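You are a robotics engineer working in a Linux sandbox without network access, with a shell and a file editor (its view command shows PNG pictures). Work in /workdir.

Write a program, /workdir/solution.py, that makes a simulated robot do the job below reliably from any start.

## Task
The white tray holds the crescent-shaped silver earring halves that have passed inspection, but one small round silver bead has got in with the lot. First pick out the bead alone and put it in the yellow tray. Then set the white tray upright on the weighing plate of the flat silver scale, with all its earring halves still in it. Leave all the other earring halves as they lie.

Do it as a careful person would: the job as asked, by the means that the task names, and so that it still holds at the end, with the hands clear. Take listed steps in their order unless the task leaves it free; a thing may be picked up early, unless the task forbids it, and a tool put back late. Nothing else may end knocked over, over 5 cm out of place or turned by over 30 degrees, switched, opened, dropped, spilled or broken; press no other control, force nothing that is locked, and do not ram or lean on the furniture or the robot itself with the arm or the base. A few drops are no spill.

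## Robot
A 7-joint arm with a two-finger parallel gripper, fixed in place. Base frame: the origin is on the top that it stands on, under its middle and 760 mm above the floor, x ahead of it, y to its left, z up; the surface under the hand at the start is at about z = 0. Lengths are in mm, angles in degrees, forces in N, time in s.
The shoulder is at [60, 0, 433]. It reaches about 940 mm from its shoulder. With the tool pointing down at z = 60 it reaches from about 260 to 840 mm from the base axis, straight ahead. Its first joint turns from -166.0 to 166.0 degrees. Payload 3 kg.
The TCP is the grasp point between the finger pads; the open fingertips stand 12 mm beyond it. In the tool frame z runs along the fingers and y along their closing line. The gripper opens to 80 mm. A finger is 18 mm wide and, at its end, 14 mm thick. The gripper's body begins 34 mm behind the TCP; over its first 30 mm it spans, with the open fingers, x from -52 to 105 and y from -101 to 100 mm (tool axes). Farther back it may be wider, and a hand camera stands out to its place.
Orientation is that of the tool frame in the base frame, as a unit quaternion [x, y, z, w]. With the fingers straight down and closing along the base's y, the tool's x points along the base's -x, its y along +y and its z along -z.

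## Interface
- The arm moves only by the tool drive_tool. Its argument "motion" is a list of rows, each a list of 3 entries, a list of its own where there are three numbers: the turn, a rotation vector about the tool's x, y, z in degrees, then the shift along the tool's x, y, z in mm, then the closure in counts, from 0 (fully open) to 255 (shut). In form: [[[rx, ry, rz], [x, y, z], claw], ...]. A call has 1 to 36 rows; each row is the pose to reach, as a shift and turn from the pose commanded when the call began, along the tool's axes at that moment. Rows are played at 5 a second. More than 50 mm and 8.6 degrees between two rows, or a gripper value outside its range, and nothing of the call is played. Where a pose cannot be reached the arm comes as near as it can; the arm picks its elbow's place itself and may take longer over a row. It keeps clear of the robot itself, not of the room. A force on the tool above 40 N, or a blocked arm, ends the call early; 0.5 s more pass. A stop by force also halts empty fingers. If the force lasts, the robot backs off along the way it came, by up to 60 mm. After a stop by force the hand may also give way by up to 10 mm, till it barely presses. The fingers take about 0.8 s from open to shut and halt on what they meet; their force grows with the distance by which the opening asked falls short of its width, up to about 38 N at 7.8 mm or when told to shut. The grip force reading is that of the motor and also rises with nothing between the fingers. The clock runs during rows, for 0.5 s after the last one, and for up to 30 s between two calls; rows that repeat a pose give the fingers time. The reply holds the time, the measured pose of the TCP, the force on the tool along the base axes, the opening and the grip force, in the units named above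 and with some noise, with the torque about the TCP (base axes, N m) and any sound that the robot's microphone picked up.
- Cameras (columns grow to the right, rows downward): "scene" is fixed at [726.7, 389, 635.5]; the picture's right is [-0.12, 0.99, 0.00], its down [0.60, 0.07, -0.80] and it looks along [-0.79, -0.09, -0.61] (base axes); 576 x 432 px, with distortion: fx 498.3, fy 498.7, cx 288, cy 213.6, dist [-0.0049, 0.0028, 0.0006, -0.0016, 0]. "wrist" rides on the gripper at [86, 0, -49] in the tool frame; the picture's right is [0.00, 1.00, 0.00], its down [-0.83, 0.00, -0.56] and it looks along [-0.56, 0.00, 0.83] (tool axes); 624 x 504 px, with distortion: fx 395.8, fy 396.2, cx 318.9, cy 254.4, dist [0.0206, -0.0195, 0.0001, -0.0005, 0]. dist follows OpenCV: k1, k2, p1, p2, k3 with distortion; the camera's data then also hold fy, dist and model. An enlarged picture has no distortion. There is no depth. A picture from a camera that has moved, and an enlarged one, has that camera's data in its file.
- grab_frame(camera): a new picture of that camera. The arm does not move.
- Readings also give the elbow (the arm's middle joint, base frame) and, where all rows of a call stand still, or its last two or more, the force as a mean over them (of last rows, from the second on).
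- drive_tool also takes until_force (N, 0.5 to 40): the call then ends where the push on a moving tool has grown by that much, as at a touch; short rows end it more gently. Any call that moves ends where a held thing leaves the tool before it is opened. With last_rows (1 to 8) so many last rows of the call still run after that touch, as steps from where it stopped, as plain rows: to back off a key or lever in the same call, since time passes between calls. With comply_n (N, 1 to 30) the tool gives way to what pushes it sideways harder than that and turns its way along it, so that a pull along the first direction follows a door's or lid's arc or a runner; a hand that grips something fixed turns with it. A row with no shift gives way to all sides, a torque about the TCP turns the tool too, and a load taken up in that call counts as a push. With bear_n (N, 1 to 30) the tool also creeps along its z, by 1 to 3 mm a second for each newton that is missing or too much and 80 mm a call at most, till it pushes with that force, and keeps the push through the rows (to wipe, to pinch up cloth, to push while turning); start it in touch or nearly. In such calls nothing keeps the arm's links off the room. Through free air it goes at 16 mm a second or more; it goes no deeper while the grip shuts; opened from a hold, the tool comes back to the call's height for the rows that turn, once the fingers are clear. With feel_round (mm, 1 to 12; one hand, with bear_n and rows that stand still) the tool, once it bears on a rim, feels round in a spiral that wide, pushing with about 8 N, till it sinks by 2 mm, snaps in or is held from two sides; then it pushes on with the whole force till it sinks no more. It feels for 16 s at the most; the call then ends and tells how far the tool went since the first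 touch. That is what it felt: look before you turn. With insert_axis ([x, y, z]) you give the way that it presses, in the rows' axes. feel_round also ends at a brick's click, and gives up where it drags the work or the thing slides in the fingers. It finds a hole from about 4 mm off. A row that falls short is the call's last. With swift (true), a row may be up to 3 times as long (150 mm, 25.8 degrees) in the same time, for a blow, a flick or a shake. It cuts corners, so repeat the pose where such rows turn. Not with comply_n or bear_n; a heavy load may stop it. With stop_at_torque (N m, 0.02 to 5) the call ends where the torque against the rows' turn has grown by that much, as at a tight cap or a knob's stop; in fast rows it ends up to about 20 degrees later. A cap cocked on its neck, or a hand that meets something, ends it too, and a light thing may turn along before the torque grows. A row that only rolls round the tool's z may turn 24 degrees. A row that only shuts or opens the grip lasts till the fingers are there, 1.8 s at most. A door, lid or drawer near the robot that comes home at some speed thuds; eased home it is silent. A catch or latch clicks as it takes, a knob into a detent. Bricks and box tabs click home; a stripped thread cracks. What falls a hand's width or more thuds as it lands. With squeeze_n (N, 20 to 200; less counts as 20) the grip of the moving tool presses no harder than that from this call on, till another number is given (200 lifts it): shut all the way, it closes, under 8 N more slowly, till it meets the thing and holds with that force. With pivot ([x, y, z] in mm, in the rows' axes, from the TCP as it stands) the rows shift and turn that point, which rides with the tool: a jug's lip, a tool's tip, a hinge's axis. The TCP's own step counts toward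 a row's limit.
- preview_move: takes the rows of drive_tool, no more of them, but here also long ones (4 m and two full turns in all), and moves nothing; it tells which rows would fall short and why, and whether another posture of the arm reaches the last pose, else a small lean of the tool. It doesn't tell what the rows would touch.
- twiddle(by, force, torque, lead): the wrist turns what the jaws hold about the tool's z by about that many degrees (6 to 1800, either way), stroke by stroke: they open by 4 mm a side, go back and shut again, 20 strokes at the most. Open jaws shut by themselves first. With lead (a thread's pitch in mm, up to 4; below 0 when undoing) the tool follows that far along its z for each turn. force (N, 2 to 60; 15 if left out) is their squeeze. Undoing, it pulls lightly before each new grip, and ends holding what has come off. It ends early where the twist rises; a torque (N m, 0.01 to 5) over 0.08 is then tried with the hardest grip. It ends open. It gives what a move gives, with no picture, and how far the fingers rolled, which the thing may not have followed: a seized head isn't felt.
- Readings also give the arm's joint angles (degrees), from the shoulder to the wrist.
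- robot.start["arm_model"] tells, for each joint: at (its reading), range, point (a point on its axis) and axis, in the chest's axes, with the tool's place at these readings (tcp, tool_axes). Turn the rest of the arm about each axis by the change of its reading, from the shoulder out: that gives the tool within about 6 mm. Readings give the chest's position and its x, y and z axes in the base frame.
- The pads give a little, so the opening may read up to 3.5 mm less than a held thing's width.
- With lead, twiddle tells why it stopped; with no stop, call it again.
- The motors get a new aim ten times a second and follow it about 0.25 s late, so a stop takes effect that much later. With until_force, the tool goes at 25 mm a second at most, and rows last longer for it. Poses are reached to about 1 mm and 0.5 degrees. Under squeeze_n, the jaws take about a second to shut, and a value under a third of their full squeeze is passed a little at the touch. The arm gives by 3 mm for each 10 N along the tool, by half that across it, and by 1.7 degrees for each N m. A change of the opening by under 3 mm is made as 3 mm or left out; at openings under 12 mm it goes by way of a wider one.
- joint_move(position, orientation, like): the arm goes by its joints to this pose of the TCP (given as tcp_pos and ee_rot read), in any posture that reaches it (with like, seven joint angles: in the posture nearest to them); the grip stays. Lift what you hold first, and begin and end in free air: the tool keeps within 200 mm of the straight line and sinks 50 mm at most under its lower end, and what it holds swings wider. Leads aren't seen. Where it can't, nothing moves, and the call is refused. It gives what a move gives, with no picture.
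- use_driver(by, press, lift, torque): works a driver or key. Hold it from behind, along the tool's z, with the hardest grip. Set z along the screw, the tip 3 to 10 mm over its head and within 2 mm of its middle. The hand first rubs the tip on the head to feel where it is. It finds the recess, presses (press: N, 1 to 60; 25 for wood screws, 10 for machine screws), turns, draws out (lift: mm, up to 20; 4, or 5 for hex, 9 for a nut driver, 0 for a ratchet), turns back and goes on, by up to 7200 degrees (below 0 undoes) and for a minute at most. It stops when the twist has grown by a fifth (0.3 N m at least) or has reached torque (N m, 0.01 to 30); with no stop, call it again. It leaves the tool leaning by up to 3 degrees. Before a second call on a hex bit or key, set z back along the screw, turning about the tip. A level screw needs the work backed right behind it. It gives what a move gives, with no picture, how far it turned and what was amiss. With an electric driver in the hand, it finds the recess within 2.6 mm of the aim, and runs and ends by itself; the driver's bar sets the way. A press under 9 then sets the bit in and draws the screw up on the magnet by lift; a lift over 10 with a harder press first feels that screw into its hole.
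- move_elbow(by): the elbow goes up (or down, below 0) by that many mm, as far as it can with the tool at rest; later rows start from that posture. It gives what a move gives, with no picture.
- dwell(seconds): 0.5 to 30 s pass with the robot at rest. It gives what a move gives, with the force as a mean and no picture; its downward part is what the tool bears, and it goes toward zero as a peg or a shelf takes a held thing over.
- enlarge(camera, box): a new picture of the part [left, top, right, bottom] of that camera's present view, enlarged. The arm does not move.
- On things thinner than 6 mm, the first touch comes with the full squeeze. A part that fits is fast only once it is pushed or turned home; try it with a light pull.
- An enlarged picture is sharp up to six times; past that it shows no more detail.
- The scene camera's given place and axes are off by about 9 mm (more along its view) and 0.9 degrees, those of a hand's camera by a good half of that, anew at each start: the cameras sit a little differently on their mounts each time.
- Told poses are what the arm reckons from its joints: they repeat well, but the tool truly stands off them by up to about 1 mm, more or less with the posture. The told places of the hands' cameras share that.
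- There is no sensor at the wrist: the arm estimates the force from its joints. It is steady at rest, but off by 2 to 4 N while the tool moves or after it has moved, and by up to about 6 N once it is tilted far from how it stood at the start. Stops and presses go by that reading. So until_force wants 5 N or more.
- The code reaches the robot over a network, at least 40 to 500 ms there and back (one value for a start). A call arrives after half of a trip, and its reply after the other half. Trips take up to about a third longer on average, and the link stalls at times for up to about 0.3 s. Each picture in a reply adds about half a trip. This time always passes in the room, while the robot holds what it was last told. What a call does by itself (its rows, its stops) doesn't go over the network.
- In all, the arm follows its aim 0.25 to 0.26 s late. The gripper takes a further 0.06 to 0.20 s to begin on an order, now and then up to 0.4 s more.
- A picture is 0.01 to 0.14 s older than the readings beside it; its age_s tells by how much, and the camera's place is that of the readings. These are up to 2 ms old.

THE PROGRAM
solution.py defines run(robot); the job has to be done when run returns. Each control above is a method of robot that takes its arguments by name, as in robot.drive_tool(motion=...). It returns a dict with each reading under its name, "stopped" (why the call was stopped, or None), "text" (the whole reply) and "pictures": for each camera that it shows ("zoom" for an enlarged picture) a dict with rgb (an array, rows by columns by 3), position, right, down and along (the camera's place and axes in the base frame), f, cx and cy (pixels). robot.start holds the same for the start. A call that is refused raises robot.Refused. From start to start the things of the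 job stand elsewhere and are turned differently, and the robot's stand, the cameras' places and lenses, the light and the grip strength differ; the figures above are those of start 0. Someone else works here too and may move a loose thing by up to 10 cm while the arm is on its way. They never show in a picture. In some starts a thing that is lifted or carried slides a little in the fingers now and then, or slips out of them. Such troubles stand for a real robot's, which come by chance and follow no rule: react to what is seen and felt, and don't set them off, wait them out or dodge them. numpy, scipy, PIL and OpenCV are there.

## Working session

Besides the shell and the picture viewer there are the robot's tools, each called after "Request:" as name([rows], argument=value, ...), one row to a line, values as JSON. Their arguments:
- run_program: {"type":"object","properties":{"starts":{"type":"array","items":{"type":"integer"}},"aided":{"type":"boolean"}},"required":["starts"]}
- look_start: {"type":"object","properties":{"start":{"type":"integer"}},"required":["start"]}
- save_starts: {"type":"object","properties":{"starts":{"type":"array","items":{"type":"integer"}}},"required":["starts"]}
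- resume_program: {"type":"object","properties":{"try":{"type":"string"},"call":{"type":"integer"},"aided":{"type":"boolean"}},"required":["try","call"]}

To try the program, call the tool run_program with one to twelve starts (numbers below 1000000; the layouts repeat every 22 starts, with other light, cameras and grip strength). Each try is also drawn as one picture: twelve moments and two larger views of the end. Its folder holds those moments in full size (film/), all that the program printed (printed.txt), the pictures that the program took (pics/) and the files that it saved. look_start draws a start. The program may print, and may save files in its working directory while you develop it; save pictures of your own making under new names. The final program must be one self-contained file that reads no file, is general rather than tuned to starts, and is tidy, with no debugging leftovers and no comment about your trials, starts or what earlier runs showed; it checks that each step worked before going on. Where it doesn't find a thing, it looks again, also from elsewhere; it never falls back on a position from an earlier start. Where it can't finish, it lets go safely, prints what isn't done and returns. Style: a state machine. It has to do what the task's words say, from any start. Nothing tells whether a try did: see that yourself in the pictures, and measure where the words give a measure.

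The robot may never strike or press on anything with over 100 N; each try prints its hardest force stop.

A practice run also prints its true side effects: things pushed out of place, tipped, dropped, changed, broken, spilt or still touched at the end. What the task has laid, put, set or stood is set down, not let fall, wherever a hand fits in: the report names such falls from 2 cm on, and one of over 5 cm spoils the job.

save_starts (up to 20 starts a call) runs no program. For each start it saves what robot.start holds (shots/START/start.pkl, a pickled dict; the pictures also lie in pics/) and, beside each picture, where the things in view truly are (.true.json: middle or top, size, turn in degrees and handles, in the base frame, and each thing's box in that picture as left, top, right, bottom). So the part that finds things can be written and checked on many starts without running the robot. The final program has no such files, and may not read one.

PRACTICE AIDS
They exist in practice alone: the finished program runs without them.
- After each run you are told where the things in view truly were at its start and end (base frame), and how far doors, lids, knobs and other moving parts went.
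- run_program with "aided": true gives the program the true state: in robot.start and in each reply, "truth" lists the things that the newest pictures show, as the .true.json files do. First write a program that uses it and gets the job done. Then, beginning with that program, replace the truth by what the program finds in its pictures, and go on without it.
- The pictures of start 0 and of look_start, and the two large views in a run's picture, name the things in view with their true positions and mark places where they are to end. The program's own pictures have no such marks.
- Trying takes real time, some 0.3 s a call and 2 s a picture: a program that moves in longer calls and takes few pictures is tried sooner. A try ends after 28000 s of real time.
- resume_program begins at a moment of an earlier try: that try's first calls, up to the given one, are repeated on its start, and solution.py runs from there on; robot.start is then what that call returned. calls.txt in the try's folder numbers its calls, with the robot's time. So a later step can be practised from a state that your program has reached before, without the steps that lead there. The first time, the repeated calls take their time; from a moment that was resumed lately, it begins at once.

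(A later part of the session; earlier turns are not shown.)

Request:
run_program(starts=[3,6,10], aided=true)

```text
start 3: the program ran to its end; ended at 196 s after 148 calls; force stops 0; side effects: group half was pushed out of place; group half was pushed out of place; picture: runs/010_start3/film.png
truly, at the start (base frame, mm): silver bead middle [269.0, 181.0, 9.0], turned 45.0 degrees; bent parts tray middle [410.0, 321.0, 10.0], turned 46.0 degrees; good parts tray middle [269.0, 177.0, 10.0], turned 48.0 degrees; bench scale pan top [446.0, 97.0, 18.0], turned 47.0 degrees; set-aside earring half middle [272.0, 218.0, 5.0], turned -95.0 degrees; magnifying glass middle [329.0, 407.0, 9.0], turned 60.0 degrees; recast drawer middle [599.0, 451.0, 178.0], slid to 0.0 (shut 0.0, open 105.0); broken parts tray middle [195.0, 251.0, 10.0], turned 41.0 degrees; samples drawer middle [599.0, 451.0, 126.0], slid to 0.0 (shut 0.0, open 105.0); set-aside earring half middle [253.0, 140.0, 5.0], turned 45.0 degrees; parts shovel middle [536.0, 283.0, 7.0], turned -23.0 degrees; bent drawer middle [666.0, 383.0, 178.0], slid to 0.0 (shut 0.0, open 105.0); lid middle [484.0, 548.0, 51.0], turned 49.0 degrees; gold drawer middle [599.0, 451.0, 74.0], slid to 0.0 (shut 0.0, open 105.0); beads drawer middle [666.0, 383.0, 126.0], slid to 0.0 (shut 0.0, open 105.0); bench scale middle [460.0, 85.0, 9.0], turned 47.0 degrees
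truly, at the end (base frame, mm): silver bead middle [261.0, 189.0, 8.0], turned 49.0 degrees; bent parts tray middle [410.0, 321.0, 10.0], turned 46.0 degrees; good parts tray middle [270.0, 178.0, 10.0], turned 48.0 degrees; bench scale pan top [446.0, 97.0, 18.0], turned 47.0 degrees; set-aside earring half middle [248.0, 146.0, 5.0], turned 55.0 degrees; set-aside earring half middle [231.0, 170.0, 5.0], turned -161.0 degrees; set-aside earring half middle [245.0, 226.0, 1.0], turned 8.0 degrees; set-aside earring half middle [219.0, 164.0, 5.0], turned -9.0 degrees; broken parts tray middle [195.0, 251.0, 10.0], turned 41.0 degrees; bench scale middle [460.0, 85.0, 9.0], turned 47.0 degrees; tweezers leaf middle [404.0, -23.0, 4.0], turned to -0.0 degrees (shut 0.0, open 6.0); steel tweezers middle [394.0, -20.0, 4.0], turned 123.0 degrees; magnifying glass middle [329.0, 407.0, 9.0], turned 60.0 degrees; parts shovel middle [536.0, 283.0, 7.0], turned -23.0 degrees; bench scale tare button middle [560.0, 66.0, 19.0], slid to -0.0 (shut 0.0, open 2.0); rejected broken earring half middle [307.0, -132.0, 1.0], turned 145.0 degrees
truly, parts that move: recast drawer slides from 0 (shut) to 105 (open) mm: 0 at the start, 0 to 0 on the way, 0 at the end; samples drawer slides from 0 (shut) to 105 (open) mm: 0 at the start, 0 to 0 on the way, 0 at the end; bent drawer slides from 0 (shut) to 105 (open) mm: 0 at the start, 0 to 0 on the way, 0 at the end; gold drawer slides from 0 (shut) to 105 (open) mm: 0 at the start, 0 to 0 on the way, 0 at the end; beads drawer slides from 0 (shut) to 105 (open) mm: 0 at the start, 0 to 0 on the way, 0 at the end; tweezers leaf turns from 0 (shut) to 6 (open) degrees: -0 at the start, -0 to -0 on the way, -0 at the end; bench scale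 tare button slides from 0 (shut) to 2 (open) mm: -0 at the start, -0 to -0 on the way, -0 at the end

start 6: the program ran to its end; ended at 180 s after 148 calls; force stops 0; side effects: group half was pushed out of place; group half was pushed out of place; group half was pushed out of place; picture: runs/010_start6/film.png
truly, at the start (base frame, mm): silver bead middle [304.0, 216.0, 9.0], turned 45.0 degrees; bent parts tray middle [389.0, 304.0, 10.0], turned 43.0 degrees; good parts tray middle [304.0, 212.0, 10.0], turned 48.0 degrees; bench scale pan top [482.0, 132.0, 18.0], turned 47.0 degrees; bench scale middle [495.0, 120.0, 9.0], turned 47.0 degrees; bench scale tare button middle [595.0, 102.0, 19.0], slid to -0.0 (shut 0.0, open 2.0); tweezers leaf middle [439.0, 12.0, 4.0], turned to -0.0 degrees (shut 0.0, open 6.0); steel tweezers middle [430.0, 15.0, 4.0], turned 123.0 degrees; steel weighing dish middle [640.0, 180.0, 15.0], turned 45.0 degrees; set-aside earring half middle [289.0, 175.0, 5.0], turned 45.0 degrees; set-aside earring half middle [270.0, 189.0, 5.0], turned 115.0 degrees; parts shovel middle [572.0, 318.0, 7.0], turned -23.0 degrees; rose drawer middle [769.0, 351.0, 178.0], slid to 0.0 (shut 0.0, open 105.0); bent drawer middle [702.0, 419.0, 178.0], slid to 0.0 (shut 0.0, open 105.0); broken parts tray middle [230.0, 286.0, 10.0], turned 41.0 degrees; rings drawer middle [769.0, 351.0, 126.0], slid to 0.0 (shut 0.0, open 105.0)
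truly, at the end (base frame, mm): silver bead middle [291.0, 226.0, 9.0], turned 37.0 degrees; bent parts tray middle [389.0, 304.0, 10.0], turned 43.0 degrees; good parts tray middle [304.0, 211.0, 10.0], turned 48.0 degrees; bench scale pan top [482.0, 132.0, 18.0], turned 47.0 degrees; set-aside earring half middle [275.0, 186.0, 5.0], turned 59.0 degrees; set-aside earring half middle [260.0, 204.0, 5.0], turned -53.0 degrees; set-aside earring half middle [286.0, 263.0, 1.0], turned -80.0 degrees; set-aside earring half middle [226.0, 189.0, 1.0], turned 129.0 degrees; broken parts tray middle [230.0, 286.0, 10.0], turned 41.0 degrees; bench scale middle [495.0, 120.0, 9.0], turned 47.0 degrees; magnifying glass middle [364.0, 442.0, 9.0], turned 60.0 degrees; parts shovel middle [572.0, 318.0, 7.0], turned -23.0 degrees; bench scale tare button middle [595.0, 102.0, 19.0], slid to -0.0 (shut 0.0, open 2.0); rejected broken earring half middle [337.0, -98.0, 2.0], turned -32.0 degrees; steel weighing dish middle [640.0, 180.0, 15.0], turned 45.0 degrees
truly, parts that move: bench scale tare button slides from 0 (shut) to 2 (open) mm: -0 at the start, -0 to -0 on the way, -0 at the end; tweezers leaf turns from 0 (shut) to 6 (open) degrees: -0 at the start, -0 to -0 on the way, -0 at the end; rose drawer slides from 0 (shut) to 105 (open) mm: 0 at the start, 0 to 0 on the way, 0 at the end; bent drawer slides from 0 (shut) to 105 (open) mm: 0 at the start, 0 to 0 on the way, 0 at the end; rings drawer slides from 0 (shut) to 105 (open) mm: 0 at the start, 0 to 0 on the way, 0 at the end; beads drawer slides from 0 (shut) to 105 (open) mm: 0 at the start, 0 to 0 on the way, 0 at the end; plated drawer slides from 0 (shut) to 105 (open) mm: 0 at the start, 0 to 0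 on the way, 0 at the end

start 10: the program ran to its end; ended at 181 s after 148 calls; force stops 0; side effects: group half was pushed out of place; group half was pushed out of place; group half was pushed out of place; picture: runs/010_start10/film.png
truly, at the start (base frame, mm): silver bead middle [304.0, 216.0, 9.0], turned 45.0 degrees; bent parts tray middle [389.0, 304.0, 10.0], turned 43.0 degrees; good parts tray middle [304.0, 212.0, 10.0], turned 48.0 degrees; bench scale pan top [482.0, 132.0, 18.0], turned 47.0 degrees; magnifying glass middle [364.0, 442.0, 9.0], turned 60.0 degrees; broken parts tray middle [230.0, 286.0, 10.0], turned 41.0 degrees; set-aside earring half middle [308.0, 253.0, 5.0], turned -95.0 degrees; lid middle [520.0, 583.0, 51.0], turned 49.0 degrees; recast drawer middle [634.0, 486.0, 178.0], slid to 0.0 (shut 0.0, open 105.0); set-aside earring half middle [263.0, 213.0, 5.0], turned -165.0 degrees; packing box middle [520.0, 583.0, 26.0], turned 49.0 degrees; samples drawer middle [634.0, 486.0, 126.0], slid to 0.0 (shut 0.0, open 105.0); set-aside earring half middle [270.0, 189.0, 5.0], turned 115.0 degrees; set-aside earring half middle [289.0, 175.0, 5.0], turned 45.0 degrees; gold drawer middle [634.0, 486.0, 74.0], slid to 0.0 (shut 0.0, open 105.0)
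truly, at the end (base frame, mm): silver bead middle [298.0, 219.0, 11.0], turned 38.0 degrees; bent parts tray middle [389.0, 304.0, 10.0], turned 43.0 degrees; good parts tray middle [304.0, 212.0, 12.0], turned 48.0 degrees; set-aside earring half middle [272.0, 207.0, 6.0], turned 83.0 degrees; set-aside earring half middle [283.0, 179.0, 6.0], turned 54.0 degrees; set-aside earring half middle [256.0, 200.0, 6.0], turned 1.0 degrees; broken parts tray middle [230.0, 286.0, 10.0], turned 41.0 degrees; bench scale middle [495.0, 120.0, 9.0], turned 47.0 degrees; tweezers leaf middle [439.0, 12.0, 4.0], turned to -0.0 degrees (shut 0.0, open 6.0); steel tweezers middle [430.0, 15.0, 4.0], turned 123.0 degrees; magnifying glass middle [364.0, 442.0, 9.0], turned 60.0 degrees; parts shovel middle [572.0, 318.0, 7.0], turned -23.0 degrees; rejected broken earring half middle [354.0, -82.0, 1.0], turned 175.0 degrees; rejected broken earring half middle [352.0, -91.0, 1.0], turned 45.0 degrees; rejected broken earring half middle [343.0, -97.0, 1.0], turned 145.0 degrees; rejected broken earring half middle [337.0, -98.0, 2.0], turned -32.0 degrees
truly, parts that move: recast drawer slides from 0 (shut) to 105 (open) mm: 0 at the start, 0 to 0 on the way, 0 at the end; samples drawer slides from 0 (shut) to 105 (open) mm: 0 at the start, 0 to 0 on the way, 0 at the end; gold drawer slides from 0 (shut) to 105 (open) mm: 0 at the start, 0 to 0 on the way, 0 at the end; tweezers leaf turns from 0 (shut) to 6 (open) degrees: -0 at the start, -0 to -0 on the way, -0 at the end; bench scale tare button slides from 0 (shut) to 2 (open) mm: -0 at the start, -0 to -0 on the way, -0 at the end; plated drawer slides from 0 (shut) to 105 (open) mm: 0 at the start, 0 to 0 on the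 way, 0 at the end
```

```bash
cd /workdir; tail -n 20 runs/010_*/ev.txt | sed 's/, /,/g'
```

```text
==> runs/010_start10/ev.txt <==
[(-40,10,67,0),(-38,-14,-3,0),(-27,31,147,0),(33,24,-143,0)]
s200 (2.4,26.0) 0/0 0/0 -0/0 0/1 -0/0 [(-39,11,67,0),(-37,-13,-3,0),(-26,30,146,0),(33,24,-143,0)]
s20 (2.4,26.2) -1/0 0/0 -1/0 -0/0 0/0 [(-40,10,67,0),(-38,-14,-3,0),(-26,30,146,0),(32,25,-143,0)]
s200 (2.4,26.0) -0/0 -1/0 -1/1 -1/0 -1/0 [(-40,29,76,0),(-38,-6,6,0),(-32,31,83,1)]
s20 (2.4,24.9) 2/1 2/2 -4/2 -4/2 -5/2 [(-40,25,72,0),(-38,-7,5,0),(-31,27,70,1)]
s200 (2.5,26.3) 2/0 1/0 1/1 1/0 1/1 [(-40,23,71,0),(-38,-10,6,0),(-31,25,69,1)]
s20 (2.7,18.3) -3/1 -2/0 -2/0 -2/1 -2/0 [(-41,33,-48,1),(-39,-1,6,0),(-31,39,-47,1)]
s200 (2.4,26.1) -3/2 -3/1 -2/2 -3/2 -3/1 [(-42,31,-48,1),(-38,-4,6,0),(-26,24,34,0)]
s20 (2.5,23.3) 2/0 2/0 1/0 1/0 1/0 [(-41,28,-47,1),(-39,-6,6,0),(-25,20,35,0)]

==> runs/010_start3/ev.txt <==
[(-41,11,67,0),(-38,-13,-3,0),(-27,30,147,0),(32,25,-143,0)]
s200 (2.1,40.5) 0/0 0/0 0/0 0/0 -0/0 [(-40,10,67,0),(-38,-14,-3,0),(-27,30,146,0),(32,25,-143,0)]
s20 (2.4,23.0) -0/0 -0/0 -0/0 -0/0 0/0 [(-41,11,67,0),(-38,-13,-3,0),(-27,30,146,0),(32,25,-143,0)]
s200 (2.1,41.2) 0/0 -0/0 0/0 0/0 1/0 [(-41,11,68,0),(-38,-13,-3,0),(-27,30,146,0),(32,25,-143,0)]
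s20 (2.4,21.6) 0/1 0/0 -5/1 -5/1 -5/1 [(-41,11,68,0),(-37,-12,-3,0),(-27,31,146,0),(32,25,-143,0)]
s200 (2.1,41.3) -0/0 -1/0 -1/0 -0/0 -1/0 [(-42,29,-57,1),(-38,-4,7,0),(-31,24,151,0),(21,51,-40,0)]
s20 (2.4,23.1) 0/0 0/0 -0/0 -0/0 0/0 [(-43,28,-57,1),(-39,-5,7,0),(-31,23,151,0),(20,51,-40,0)]
s200 (2.1,40.8) 0/0 -0/0 1/0 0/0 -0/0 [(-44,29,-57,1),(-39,-5,7,0),(-32,24,151,0),(20,51,-40,0)]
s20 (2.4,19.1) -0/0 -0/0 -0/0 1/0 0/0 [(-45,29,-57,1),(-39,-5,7,0),(-32,24,151,0),(19,51,-40,0)]

==> runs/010_start6/ev.txt <==
[(-40,10,67,0),(-38,-14,-3,0),(-26,30,147,0),(33,24,-143,0)]
s200 (2.2,38.7) -1/1 -1/1 -0/0 -1/1 -0/0 [(-40,29,69,0),(-39,-7,4,0),(-37,32,100,0),(25,48,-128,1)]
s20 (2.4,21.6) -0/0 0/0 0/0 -0/0 -1/0 [(-40,28,70,0),(-39,-8,4,0),(-37,32,97,0),(27,48,-128,1)]
s200 (2.2,39.2) 0/0 0/0 0/0 0/0 -0/0 [(-39,-7,4,0),(-39,28,70,0),(-37,32,92,0),(26,48,-128,1)]
s20 (2.4,21.4) -0/0 -0/0 -2/0 -2/0 -2/0 [(-39,-8,4,0),(-39,27,71,0),(-37,30,93,0),(27,47,-128,1)]
s200 (2.2,38.6) -3/0 -3/1 -3/1 -4/1 -9/1 [(-40,28,71,0),(-39,-7,4,0),(-37,31,93,0),(25,48,-128,1)]
s20 (2.4,19.5) -1/0 -0/0 -0/1 0/1 -0/0 [(-39,-8,4,0),(-39,27,71,0),(-37,30,95,0),(26,48,-128,1)]
s200 (2.2,38.9) -1/1 -1/0 -2/1 -1/1 -6/1 [(-69,44,81,0),(-39,6,11,0),(-35,28,-101,0),(26,49,-128,1)]
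s20 (2.4,19.6) 0/0 -0/0 0/0 -0/0 0/0 [(-69,43,81,0),(-38,5,11,0),(-35,28,-101,0),(27,48,-128,1)]
```

```bash
cd /workdir && ls -la . dev runs | head -120 && cat dev/base.py && cat dev/aided.py
```

```text
.:
total 36
drwxr-xr-x  7 agent agent 4096 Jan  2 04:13 .
drwxr-xr-x 22 root  root  4096 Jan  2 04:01 ..
drwxr-xr-x  2 agent agent 4096 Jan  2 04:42 dev
drwxr-xr-x  2 agent agent 4096 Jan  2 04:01 pics
drwxr-xr-x 29 agent agent 4096 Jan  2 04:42 runs
drwxr-xr-x 42 agent agent 4096 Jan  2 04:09 shots
-rw-r--r--  1 agent agent 5815 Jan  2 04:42 solution.py
drwxr-xr-x  3 agent agent 4096 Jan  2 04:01 start0

dev:
total 36
drwxr-xr-x 2 agent agent 4096 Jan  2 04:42 .
drwxr-xr-x 7 agent agent 4096 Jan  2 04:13 ..
-rw-r--r-- 1 agent agent 3856 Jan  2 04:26 aided.py
-rw-r--r-- 1 agent agent 4053 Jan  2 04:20 base.py
-rw-r--r-- 1 agent agent  949 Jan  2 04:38 hold.py
-rw-r--r-- 1 agent agent  216 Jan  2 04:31 lg.sh
-rw-r--r-- 1 agent agent  593 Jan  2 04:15 mont.py
-rw-r--r-- 1 agent agent 1699 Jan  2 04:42 pinch.py
-rw-r--r-- 1 agent agent  855 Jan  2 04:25 show.py

runs:
total 116
drwxr-xr-x 29 agent agent 4096 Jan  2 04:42 .
drwxr-xr-x  7 agent agent 4096 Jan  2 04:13 ..
drwxr-xr-x  4 agent agent 4096 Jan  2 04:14 003_start0
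drwxr-xr-x  4 agent agent 4096 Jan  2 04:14 003_start4
drwxr-xr-x  4 agent agent 4096 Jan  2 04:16 004_start0
drwxr-xr-x  4 agent agent 4096 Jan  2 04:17 004_start4
drwxr-xr-x  4 agent agent 4096 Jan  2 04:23 005_start0
drwxr-xr-x  4 agent agent 4096 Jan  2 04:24 005_start4
drwxr-xr-x  4 agent agent 4096 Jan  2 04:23 005_start5
drwxr-xr-x  4 agent agent 4096 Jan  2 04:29 006_start1
drwxr-xr-x  4 agent agent 4096 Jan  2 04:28 006_start10
drwxr-xr-x  4 agent agent 4096 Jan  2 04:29 006_start11
drwxr-xr-x  4 agent agent 4096 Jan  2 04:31 006_start12
drwxr-xr-x  4 agent agent 4096 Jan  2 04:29 006_start2
drwxr-xr-x  4 agent agent 4096 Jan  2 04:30 006_start23
drwxr-xr-x  4 agent agent 4096 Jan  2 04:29 006_start26
drwxr-xr-x  4 agent agent 4096 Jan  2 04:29 006_start3
drwxr-xr-x  4 agent agent 4096 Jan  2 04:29 006_start6
drwxr-xr-x  4 agent agent 4096 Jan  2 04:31 006_start7
drwxr-xr-x  4 agent agent 4096 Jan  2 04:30 006_start8
drwxr-xr-x  4 agent agent 4096 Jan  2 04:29 006_start9
drwxr-xr-x  4 agent agent 4096 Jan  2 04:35 007_start3
drwxr-xr-x  4 agent agent 4096 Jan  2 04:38 008_start3
drwxr-xr-x  4 agent agent 4096 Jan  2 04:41 009_start10
drwxr-xr-x  4 agent agent 4096 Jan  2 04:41 009_start12
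drwxr-xr-x  4 agent agent 4096 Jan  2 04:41 009_start6
drwxr-xr-x  4 agent agent 4096 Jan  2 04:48 010_start10
drwxr-xr-x  4 agent agent 4096 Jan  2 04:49 010_start3
drwxr-xr-x  4 agent agent 4096 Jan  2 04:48 010_start6
import numpy as np, cv2, pickle
from scipy.spatial.transform import Rotation as Rot
Z=np.array([0,0,1.]);SH=np.array([60.,0,0])
def unit(h): return np.array([np.cos(np.radians(h)),np.sin(np.radians(h)),0.])
def wrap(a): return (a+180)%360-180
def azim(p): return np.degrees(np.arctan2(p[1],p[0]-60))
def down(h):
    x=unit(h);z=-Z;return np.stack([x,np.cross(z,x),z],1)
def counts(w): return int(np.clip(round(255*(1-w/80)),0,255))
def proj(p,P):
    d=np.asarray(P,float)-p['position']; x=d@p['right'];y=d@p['down'];z=d@p['along']
    return np.stack([p['f']*x/z+p['cx'],p.get('fy',p['f'])*y/z+p['cy']],-1)
class Arm:
    def __init__(s,robot):
        s.r=robot;s.last=robot.start;s.claw=0;s.log=[];s.truth={}
        s.note(robot.start,'start')
    def note(s,rep,tag):
        if 'tcp_pos' in rep: s.last=rep
        for t in rep.get('truth',[]) or []:
            if t['name']=='silver bead' and t['centre'][2]>100 and t['centre'][1]**2+t['centre'][0]**2>600**2: continue
            s.truth[t['name']]=t
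        if rep.get('pictures'): s.log.append((tag,rep,s.last,dict(s.truth)))
        return rep
    @property
    def p(s): return np.array(s.last['tcp_pos'],float)
    @property
    def R(s): return Rot.from_quat(s.last['ee_rot']).as_matrix()
    @property
    def heading(s): return np.degrees(np.arctan2(s.R[1,0],s.R[0,0]))
    def rows(s,p,h,step=35,astep=8,arc=False):
        p0,R0,h0=s.p,s.R,s.heading
        a0,a1=azim(p0),azim(p)
        t0=180+a0-h0; t0+=360*round((s.last['joint angles'][6]-t0)/360)
        t1=wrap(180+a1-h+45)-45
        dh=(a1-a0)-(t1-t0)
        if abs(wrap(h-h0))<3 and np.linalg.norm(p-p0)<100: dh=wrap(h-h0)
        r0,r1=np.hypot(*(p0-SH)[:2]),np.hypot(*(p-SH)[:2])
        n=int(max(1,np.ceil(np.linalg.norm(p-p0)*(1.2 if arc else 1)/step),np.ceil(abs(dh)/astep)))
        out=[]
        for k in range(1,n+1):
            t=k/n
            q=p0+(p-p0)*t
            if arc: q=SH+unit(a0+(a1-a0)*t)*(r0+(r1-r0)*t)+Z*q[2]
            out.append((q,down(h0+dh*t)))
        return out
    def go(s,p,h,w=None,step=35,astep=8,arc=False,hold=1,**kw):
        p=np.array(p,float)
        if w is not None: s.claw=counts(w)
        way=s.rows(p,h,step,astep,arc)
        while way:
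            part,way=way[:30],way[30:]
            p0,R0=s.p,s.R
            m=[[Rot.from_matrix(R0.T@R).as_rotvec(degrees=True).tolist(),(R0.T@(q-p0)).tolist(),s.claw] for q,R in part]
            if not way: m+=[m[-1]]*hold
            rep=s.note(s.r.drive_tool(motion=m,**kw),'move')
            print(rep['time_s'],'go',np.round(p,1),round(h,1),'->',rep['tcp_pos'],round(s.heading,1),np.round(rep['joint angles']).astype(int).tolist(),'F',rep['contact_force'],'w',rep['width'],rep['grip_force'],rep['stopped'])
            extra=[k for k in rep if k not in ('stopped','text','time_s','tcp_pos','ee_rot','contact_force','ft_torque','width','grip_force','joint angles','elbow','chest position','chest axes','truth','pictures',"joints allow a turn about the tool's z of")]
            if extra: print('   ',{k:rep[k] for k in extra})
            if rep['stopped'] or np.linalg.norm(s.p-part[-1][0])>6: break
        return rep
    def grip(s,w,**kw):
        s.claw=counts(w)
        rep=s.note(s.r.drive_tool(motion=[[[0,0,0],[0,0,0],s.claw]]*3,**kw),'grip')
        print(rep['time_s'],'grip',w,rep['tcp_pos'],'F',rep['contact_force'],'w',rep['width'],rep['grip_force'],rep['stopped'])
        return rep
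    def shot(s,tag,cam='wrist'):
        return s.note(s.r.grab_frame(camera=cam),tag)['pictures'][cam]
    def zoom(s,tag,pic,pts,cam='wrist'):
        uv=proj(pic,pts);H,W=pic['rgb'].shape[:2]
        lo,hi=uv.min(0),uv.max(0);c=(lo+hi)/2;k=min(1,max((hi-lo)/[W,H]));half=np.array([W,H])*k/2
        c=np.clip(c,half,[W,H]-half)
        return s.note(s.r.enlarge(camera=cam,box=[int(x) for x in (*(c-half),*(c+half))]),tag)
    def save(s): pickle.dump(s.log,open('log.pkl','wb'))
def box(c,h,l,w,zs=(0,20)):
    return np.array([c*[1,1,0]+unit(h)*a*l/2+unit(h+90)*b*w/2+Z*z for a in(-1,1) for b in(-1,1) for z in zs])
import builtins
_f=open('dbg.txt','w')
def print(*a): builtins.print(*a,file=_f,flush=True)
def run(robot):
    a=Arm(robot)
    try: job(a)
    finally: a.save()
def job(a):
    def get(n):
        T=a.truth[n];c=np.array(T.get('centre',T.get('top')),float);h=T['yaw']
        if abs(wrap(h-azim(c)))>90:h+=180
        return c*[1,1,0],h
    def tell(tag):
        print('TRUTH',tag,[(n,a.truth[n]['centre'],a.truth[n]['yaw'],a.truth[n]['tilt']) for n in('silver bead','good parts tray','bent parts tray') if n in a.truth])
    c,h=get('good parts tray');az=azim(c);u=unit(az);r=np.hypot(*(c-SH)[:2])
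    a.go(a.p*[1,1,0]+Z*max(300,a.p[2]),a.heading)
    a.go(SH+u*340+Z*320,az-170,arc=True);a.shot('over');a.shot('scene','scene');tell('over')
    c,h=get('good parts tray')
    a.go(SH+u*max(r+20,315)+Z*170,az-90,arc=True);p=a.shot('v1');a.zoom('v1z',p,box(c,h,135,105));tell('v1')
    c,h=get('good parts tray')
    a.go(SH+u*max(r+25,280)+Z*110,az-5);p=a.shot('v2');a.zoom('v2z',p,box(c,h,135,105));tell('v2')
    for att in range(4):
        for k in range(3):
            b=np.array(a.truth['silver bead']['centre'],float);h=azim(b)-5
            a.go(b*[1,1,0]+Z*48,h,22);p=a.shot('hover');a.zoom('hoverz',p,box(b,h,50,50,(9,)));tell('hover')
            if np.linalg.norm(b-a.truth['silver bead']['centre'])<2:break
        a.go(b*[1,1,0]+Z*48,h)
        a.go(b*[1,1,0]+Z*(b[2]+8.2),h,step=5,until_force=7);a.shot('low');tell('low')
        a.grip(0,squeeze_n=20);a.shot('shut')
        rep=a.go(a.p*[1,1,0]+Z*44,h,step=8);a.shot('lifted');tell('lifted')
        if a.last['width']<3:
            a.go(a.p*[1,1,0]+Z*60,h,40);a.shot('lost');a.shot('lost','scene');tell('lost');continue
        y,hy=get('bent parts tray')
        a.go(y+Z*44,azim(y)-5,step=20);a.shot('overyellow');tell('overyellow')
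        if a.last['width']<3:
            a.go(a.p*[1,1,0]+Z*100,a.heading,40);a.shot('lost');a.shot('lost','scene');tell('lost');continue
        y,hy=get('bent parts tray')
        a.go(y+Z*44,azim(y)-5,step=20)
        a.go(y+Z*12,a.heading,step=4,until_force=6);a.shot('down');tell('down')
        a.grip(22);a.go(a.p+Z*30,a.heading,step=10);a.shot('released');a.go(y+Z*110,a.heading,80);p=a.shot('yellow');a.zoom('yellowz',p,box(y,hy,135,105));tell('yellow')
        break
    s,hs=get('bench scale pan')
    a.go(s+unit(azim(s)-80)*75+Z*260,azim(s)-80);a.shot('scale')
    a.go(SH+u*max(r+25,280)+Z*110,az-5);p=a.shot('v3');c,h=get('good parts tray');a.zoom('v3z',p,box(c,h,135,105));tell('v3')
    for att in range(3):
        for k in range(3):
            c,h=get('good parts tray')
            side=unit(h+90)*np.sign(unit(h+90)@(s-c))
            g=c+side*39
            a.go(g+Z*50,h,16);a.shot('wallhover');tell('wallhover')
            if np.linalg.norm(c-get('good parts tray')[0])<2:break
        a.grip(16);a.go(g+Z*50,h)
        a.go(g+Z*17.5,h,step=5,until_force=7);a.shot('walllow')
        a.grip(0,squeeze_n=30);a.shot('wallshut');tell('wallshut')
        rep=a.go(g+Z*51,h,step=6);a.shot('traylifted');a.shot('traylifted','scene');tell('traylifted')
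        if rep['stopped']:
            a.grip(16);a.go(a.p+Z*30,a.heading);a.shot('lost');tell('lost');continue
        s,hs=get('bench scale pan')
        h2=h+wrap(hs-90-h)
        g2=s+Rot.from_euler('z',h2-h,degrees=True).apply(g-c)
        rep=a.go(g2+Z*51,h2,step=14,astep=5);a.shot('trayover');a.shot('trayover','scene');tell('trayover')
        if rep['stopped']:
            a.grip(16);a.go(a.p+Z*30,a.heading);a.shot('lost');a.shot('lost','scene');tell('lost');break
        a.go(g2+Z*30,h2,step=3,until_force=6);a.shot('traydown');tell('traydown')
        a.grip(16);a.go(a.p+Z*35,h2,step=10);a.go(s+Z*150,h2,80);p=a.shot('end');a.zoom('endz',p,box(s,h2,135,105,(18,38)));tell('end')
        a.go(s+Z*260,h2);a.shot('endhigh');a.shot('end','scene')
        break
```

```bash
cd /workdir && cat dev/pinch.py dev/show.py dev/mont.py dev/lg.sh; cat shots/0/pics/000_scene.true.json | head -80
```

```text
import builtins
_f=open('dbg.txt','w');_g=open('ev.txt','w')
def print(*a): builtins.print(*a,file=_f,flush=True)
def ev(*a): builtins.print(*a,file=_g,flush=True)
def run(robot):
    a=Arm(robot)
    def get(n):
        T=a.truth[n];c=np.array(T.get('centre',T.get('top')),float);h=T['yaw']
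        if abs(wrap(h-azim(c)))>90:h+=180
        return c*[1,1,0],h
    def halves():
        c,h=get('good parts tray');r=a.log[-1][1]
        return sorted((int(round((t['centre']-c)@unit(h))),int(round((t['centre']-c)@unit(h+90))),int(wrap(t['yaw']-h)),int(t['tilt']>90)) for t in r['truth'] if 'set-aside' in t['name'])
    c,h=get('good parts tray');u=unit(azim(c));c0,h0=c,h
    a.go(a.p*[1,1,0]+Z*max(300,a.p[2]),a.heading)
    a.go(SH+u*350+Z*200,h,16,arc=True);a.go(c+u*10+Z*100,h);a.shot('t');ev(halves())
    for k in range(ROUNDS):
        name,sq,w,zg,along,lift=VAR[k%len(VAR)]
        c,h=get('good parts tray');g=c-unit(h+90)*39+unit(h)*along
        a.go(g+Z*50,h,16);a.go(g+Z*zg,h,16,step=5,until_force=7);a.grip(w,squeeze_n=sq)
        out=[];z0=a.p[2];f=(a.last['width'],a.last['grip_force'])
        g0=c0-unit(h0+90)*39+unit(h0)*along
        for q in (g+Z*(zg+lift),g0+Z*(zg+lift)-unit(h+90)*25,g0+Z*(zg+lift),g0+Z*(zg+lift)-unit(h+90)*25,g0+Z*(zg+lift)):
            t=a.last['time_s'];rep=a.go(q,h0,step=6);a.shot('t');T=a.truth['good parts tray']
            out.append(f"{T['centre'][2]-10-a.p[2]+z0:.0f}/{T['tilt']}")
            if rep['stopped']: out.append('OUT');break
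        else: a.go(a.p*[1,1,0]+Z*14,h0,step=4,until_force=6)
        a.grip(16);a.go(a.p*[1,1,0]+Z*60,a.heading);a.go(c+u*10+Z*100,h);a.shot('t')
        ev(name,f,' '.join(out),halves());a.log=a.log[-1:]
import sys,pickle,cv2,numpy as np
# usage: out cols width run:tag,tag ...
out,cols,w=sys.argv[1],int(sys.argv[2]),int(sys.argv[3]);ims=[]
for a in sys.argv[4:]:
    run,tags=a.split(':');log=pickle.load(open(f'/workdir/runs/{run}/log.pkl','rb'))
    for tag,rep,last,T in log:
        if tag in tags.split(','):
            for cam,p in rep['pictures'].items():
                x=np.ascontiguousarray(p['rgb'][...,::-1]);h=int(w*504/624)
                s=min(w/x.shape[1],h/x.shape[0]); x=cv2.resize(x,None,fx=s,fy=s,interpolation=cv2.INTER_AREA)
                c=np.zeros((h,w,3),np.uint8); c[:min(h,x.shape[0]),:x.shape[1]]=x[:h,:w]
                cv2.putText(c,f'{run} {tag}',(4,14),0,0.45,(0,255,255),1); ims.append(c)
while len(ims)%cols: ims.append(ims[0]*0)
cv2.imwrite(out,np.vstack([np.hstack(ims[i:i+cols]) for i in range(0,len(ims),cols)]))
import sys,cv2,numpy as np
out,cols,w=sys.argv[1],int(sys.argv[2]),int(sys.argv[3])
ims=[]
for f in sys.argv[4:]:
    x=cv2.imread(f); h=int(w*504/624)
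    s=min(w/x.shape[1],h/x.shape[0]); x=cv2.resize(x,None,fx=s,fy=s,interpolation=cv2.INTER_AREA if s<1 else cv2.INTER_CUBIC)
    c=np.zeros((h,w,3),np.uint8); c[:x.shape[0],:x.shape[1]]=x[:h,:w]
    cv2.putText(c,'/'.join(f.split('/')[-3:]).replace('pics/','')[-34:],(4,14),0,0.45,(0,255,255),1); ims.append(c)
while len(ims)%cols: ims.append(ims[0]*0)
cv2.imwrite(out,np.vstack([np.hstack(ims[i:i+cols]) for i in range(0,len(ims),cols)]))
grep -v "^    {" /workdir/runs/$1/dbg.txt | sed -e "s/'silver bead'/B/; s/'good parts tray'/W/; s/, ('bent parts tray.*//; s/\.0\([],]\)/\1/g; s/the force on the tool changed.*/FORCE/; s/  */ /g" | cut -c1-${2:-175}
{"time_s": 0.0, "things": [{"name": "silver bead", "centre": [62.0, 318.0, 9.0], "size": [9.0, 9.0, 9.0], "yaw": 90.0, "tilt": 0, "foot_top_z": [4.0, 13.0], "box": [293, 258, 298, 263]}, {"name": "bent parts tray", "centre": [83.0, 460.0, 10.0], "size": [110.0, 80.0, 20.0], "yaw": 94.0, "tilt": 0, "foot_top_z": [0.0, 20.0], "box": [341, 254, 406, 295]}, {"name": "good parts tray", "centre": [65.0, 315.0, 10.0], "size": [110.0, 80.0, 20.0], "yaw": 93.0, "tilt": 0, "foot_top_z": [0.0, 20.0], "box": [262, 242, 324, 280]}, {"name": "bench scale pan", "top": [247.0, 384.0, 18.0], "size": [146.0, 140.0], "yaw": 92.0}, {"name": "magnifying glass", "centre": [-55.0, 520.0, 9.0], "size": [190.0, 83.0, 18.0], "yaw": 105.0, "tilt": 0, "foot_top_z": [0.0, 18.0], "handles": [[-43.0, 474.0, 9.0]], "box": [355, 212, 448, 243]}, {"name": "lid", "centre": [-45.0, 730.0, 51.0], "size": [150.0, 110.0, 17.0], "yaw": 94.0, "tilt": 0, "foot_top_z": [43.0, 60.0], "box": [471, 202, 514, 244]}, {"name": "recast drawer", "centre": [105.0, 742.0, 178.0], "handles": [[105.0, 659.0, 177.0]], "moves": "slides", "axis": [0.0, -1.0, 0.0], "now": 0.0, "shut_open":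 [0.0, 105.0], "box": [512, 183, 540, 242]}, {"name": "packing box", "centre": [-45.0, 730.0, 26.0], "size": [142.0, 102.0, 53.0], "yaw": 94.0, "tilt": 0, "foot_top_z": [0.0, 53.0], "box": [475, 231, 500, 256]}, {"name": "broken parts tray", "centre": [-40.0, 315.0, 10.0], "size": [110.0, 80.0, 20.0], "yaw": 86.0, "tilt": 0, "foot_top_z": [0.0, 20.0], "box": [269, 207, 328, 244]}, {"name": "samples drawer", "centre": [105.0, 742.0, 126.0], "handles": [[105.0, 659.0, 125.0]], "moves": "slides", "axis": [0.0, -1.0, 0.0], "now": 0.0, "shut_open": [0.0, 105.0], "box": [503, 210, 528, 267]}, {"name": "set-aside earring half", "centre": [39.0, 346.0, 5.0], "size": [13.0, 14.0, 3.0], "yaw": -50.0, "tilt": 0, "foot_top_z": [4.0, 7.0]}]}
```

View /workdir/start0/pics/000_scene.png

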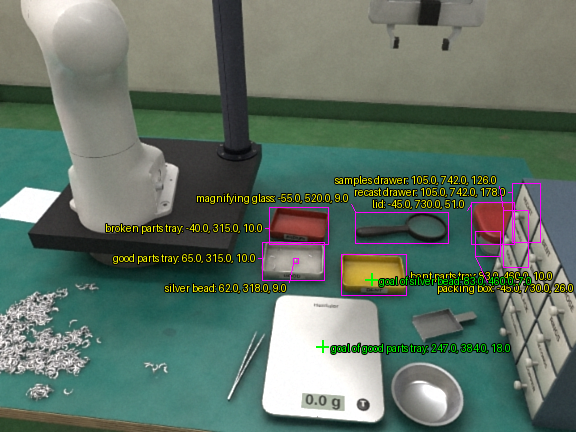

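```bash
cd /workdir && python3 dev/show.py /tmp/a.png 4 420 006_start3:over,scene,v1,v1z,v2,v2z,hover,hoverz,yellowz,scale,v3z,wallhover,walllow,traylifted,trayover,endz && cat runs/010_start*/ev.txt
```

```text
[(-40, 10, 67, 0), (-38, -14, -3, 0), (-27, 31, 147, 0), (33, 24, -143, 0)]
s200 (2.4, 26.0) 0/0 0/0 -0/0 0/1 -0/0 [(-39, 11, 67, 0), (-37, -13, -3, 0), (-26, 30, 146, 0), (33, 24, -143, 0)]
s20 (2.4, 26.2) -1/0 0/0 -1/0 -0/0 0/0 [(-40, 10, 67, 0), (-38, -14, -3, 0), (-26, 30, 146, 0), (32, 25, -143, 0)]
s200 (2.4, 26.0) -0/0 -1/0 -1/1 -1/0 -1/0 [(-40, 29, 76, 0), (-38, -6, 6, 0), (-32, 31, 83, 1)]
s20 (2.4, 24.9) 2/1 2/2 -4/2 -4/2 -5/2 [(-40, 25, 72, 0), (-38, -7, 5, 0), (-31, 27, 70, 1)]
s200 (2.5, 26.3) 2/0 1/0 1/1 1/0 1/1 [(-40, 23, 71, 0), (-38, -10, 6, 0), (-31, 25, 69, 1)]
s20 (2.7, 18.3) -3/1 -2/0 -2/0 -2/1 -2/0 [(-41, 33, -48, 1), (-39, -1, 6, 0), (-31, 39, -47, 1)]
s200 (2.4, 26.1) -3/2 -3/1 -2/2 -3/2 -3/1 [(-42, 31, -48, 1), (-38, -4, 6, 0), (-26, 24, 34, 0)]
s20 (2.5, 23.3) 2/0 2/0 1/0 1/0 1/0 [(-41, 28, -47, 1), (-39, -6, 6, 0), (-25, 20, 35, 0)]
[(-41, 11, 67, 0), (-38, -13, -3, 0), (-27, 30, 147, 0), (32, 25, -143, 0)]
s200 (2.1, 40.5) 0/0 0/0 0/0 0/0 -0/0 [(-40, 10, 67, 0), (-38, -14, -3, 0), (-27, 30, 146, 0), (32, 25, -143, 0)]
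s20 (2.4, 23.0) -0/0 -0/0 -0/0 -0/0 0/0 [(-41, 11, 67, 0), (-38, -13, -3, 0), (-27, 30, 146, 0), (32, 25, -143, 0)]
s200 (2.1, 41.2) 0/0 -0/0 0/0 0/0 1/0 [(-41, 11, 68, 0), (-38, -13, -3, 0), (-27, 30, 146, 0), (32, 25, -143, 0)]
s20 (2.4, 21.6) 0/1 0/0 -5/1 -5/1 -5/1 [(-41, 11, 68, 0), (-37, -12, -3, 0), (-27, 31, 146, 0), (32, 25, -143, 0)]
s200 (2.1, 41.3) -0/0 -1/0 -1/0 -0/0 -1/0 [(-42, 29, -57, 1), (-38, -4, 7, 0), (-31, 24, 151, 0), (21, 51, -40, 0)]
s20 (2.4, 23.1) 0/0 0/0 -0/0 -0/0 0/0 [(-43, 28, -57, 1), (-39, -5, 7, 0), (-31, 23, 151, 0), (20, 51, -40, 0)]
s200 (2.1, 40.8) 0/0 -0/0 1/0 0/0 -0/0 [(-44, 29, -57, 1), (-39, -5, 7, 0), (-32, 24, 151, 0), (20, 51, -40, 0)]
s20 (2.4, 19.1) -0/0 -0/0 -0/0 1/0 0/0 [(-45, 29, -57, 1), (-39, -5, 7, 0), (-32, 24, 151, 0), (19, 51, -40, 0)]
[(-40, 10, 67, 0), (-38, -14, -3, 0), (-26, 30, 147, 0), (33, 24, -143, 0)]
s200 (2.2, 38.7) -1/1 -1/1 -0/0 -1/1 -0/0 [(-40, 29, 69, 0), (-39, -7, 4, 0), (-37, 32, 100, 0), (25, 48, -128, 1)]
s20 (2.4, 21.6) -0/0 0/0 0/0 -0/0 -1/0 [(-40, 28, 70, 0), (-39, -8, 4, 0), (-37, 32, 97, 0), (27, 48, -128, 1)]
s200 (2.2, 39.2) 0/0 0/0 0/0 0/0 -0/0 [(-39, -7, 4, 0), (-39, 28, 70, 0), (-37, 32, 92, 0), (26, 48, -128, 1)]
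s20 (2.4, 21.4) -0/0 -0/0 -2/0 -2/0 -2/0 [(-39, -8, 4, 0), (-39, 27, 71, 0), (-37, 30, 93, 0), (27, 47, -128, 1)]
s200 (2.2, 38.6) -3/0 -3/1 -3/1 -4/1 -9/1 [(-40, 28, 71, 0), (-39, -7, 4, 0), (-37, 31, 93, 0), (25, 48, -128, 1)]
s20 (2.4, 19.5) -1/0 -0/0 -0/1 0/1 -0/0 [(-39, -8, 4, 0), (-39, 27, 71, 0), (-37, 30, 95, 0), (26, 48, -128, 1)]
s200 (2.2, 38.9) -1/1 -1/0 -2/1 -1/1 -6/1 [(-69, 44, 81, 0), (-39, 6, 11, 0), (-35, 28, -101, 0), (26, 49, -128, 1)]
s20 (2.4, 19.6) 0/0 -0/0 0/0 -0/0 0/0 [(-69, 43, 81, 0), (-38, 5, 11, 0), (-35, 28, -101, 0), (27, 48, -128, 1)]
```

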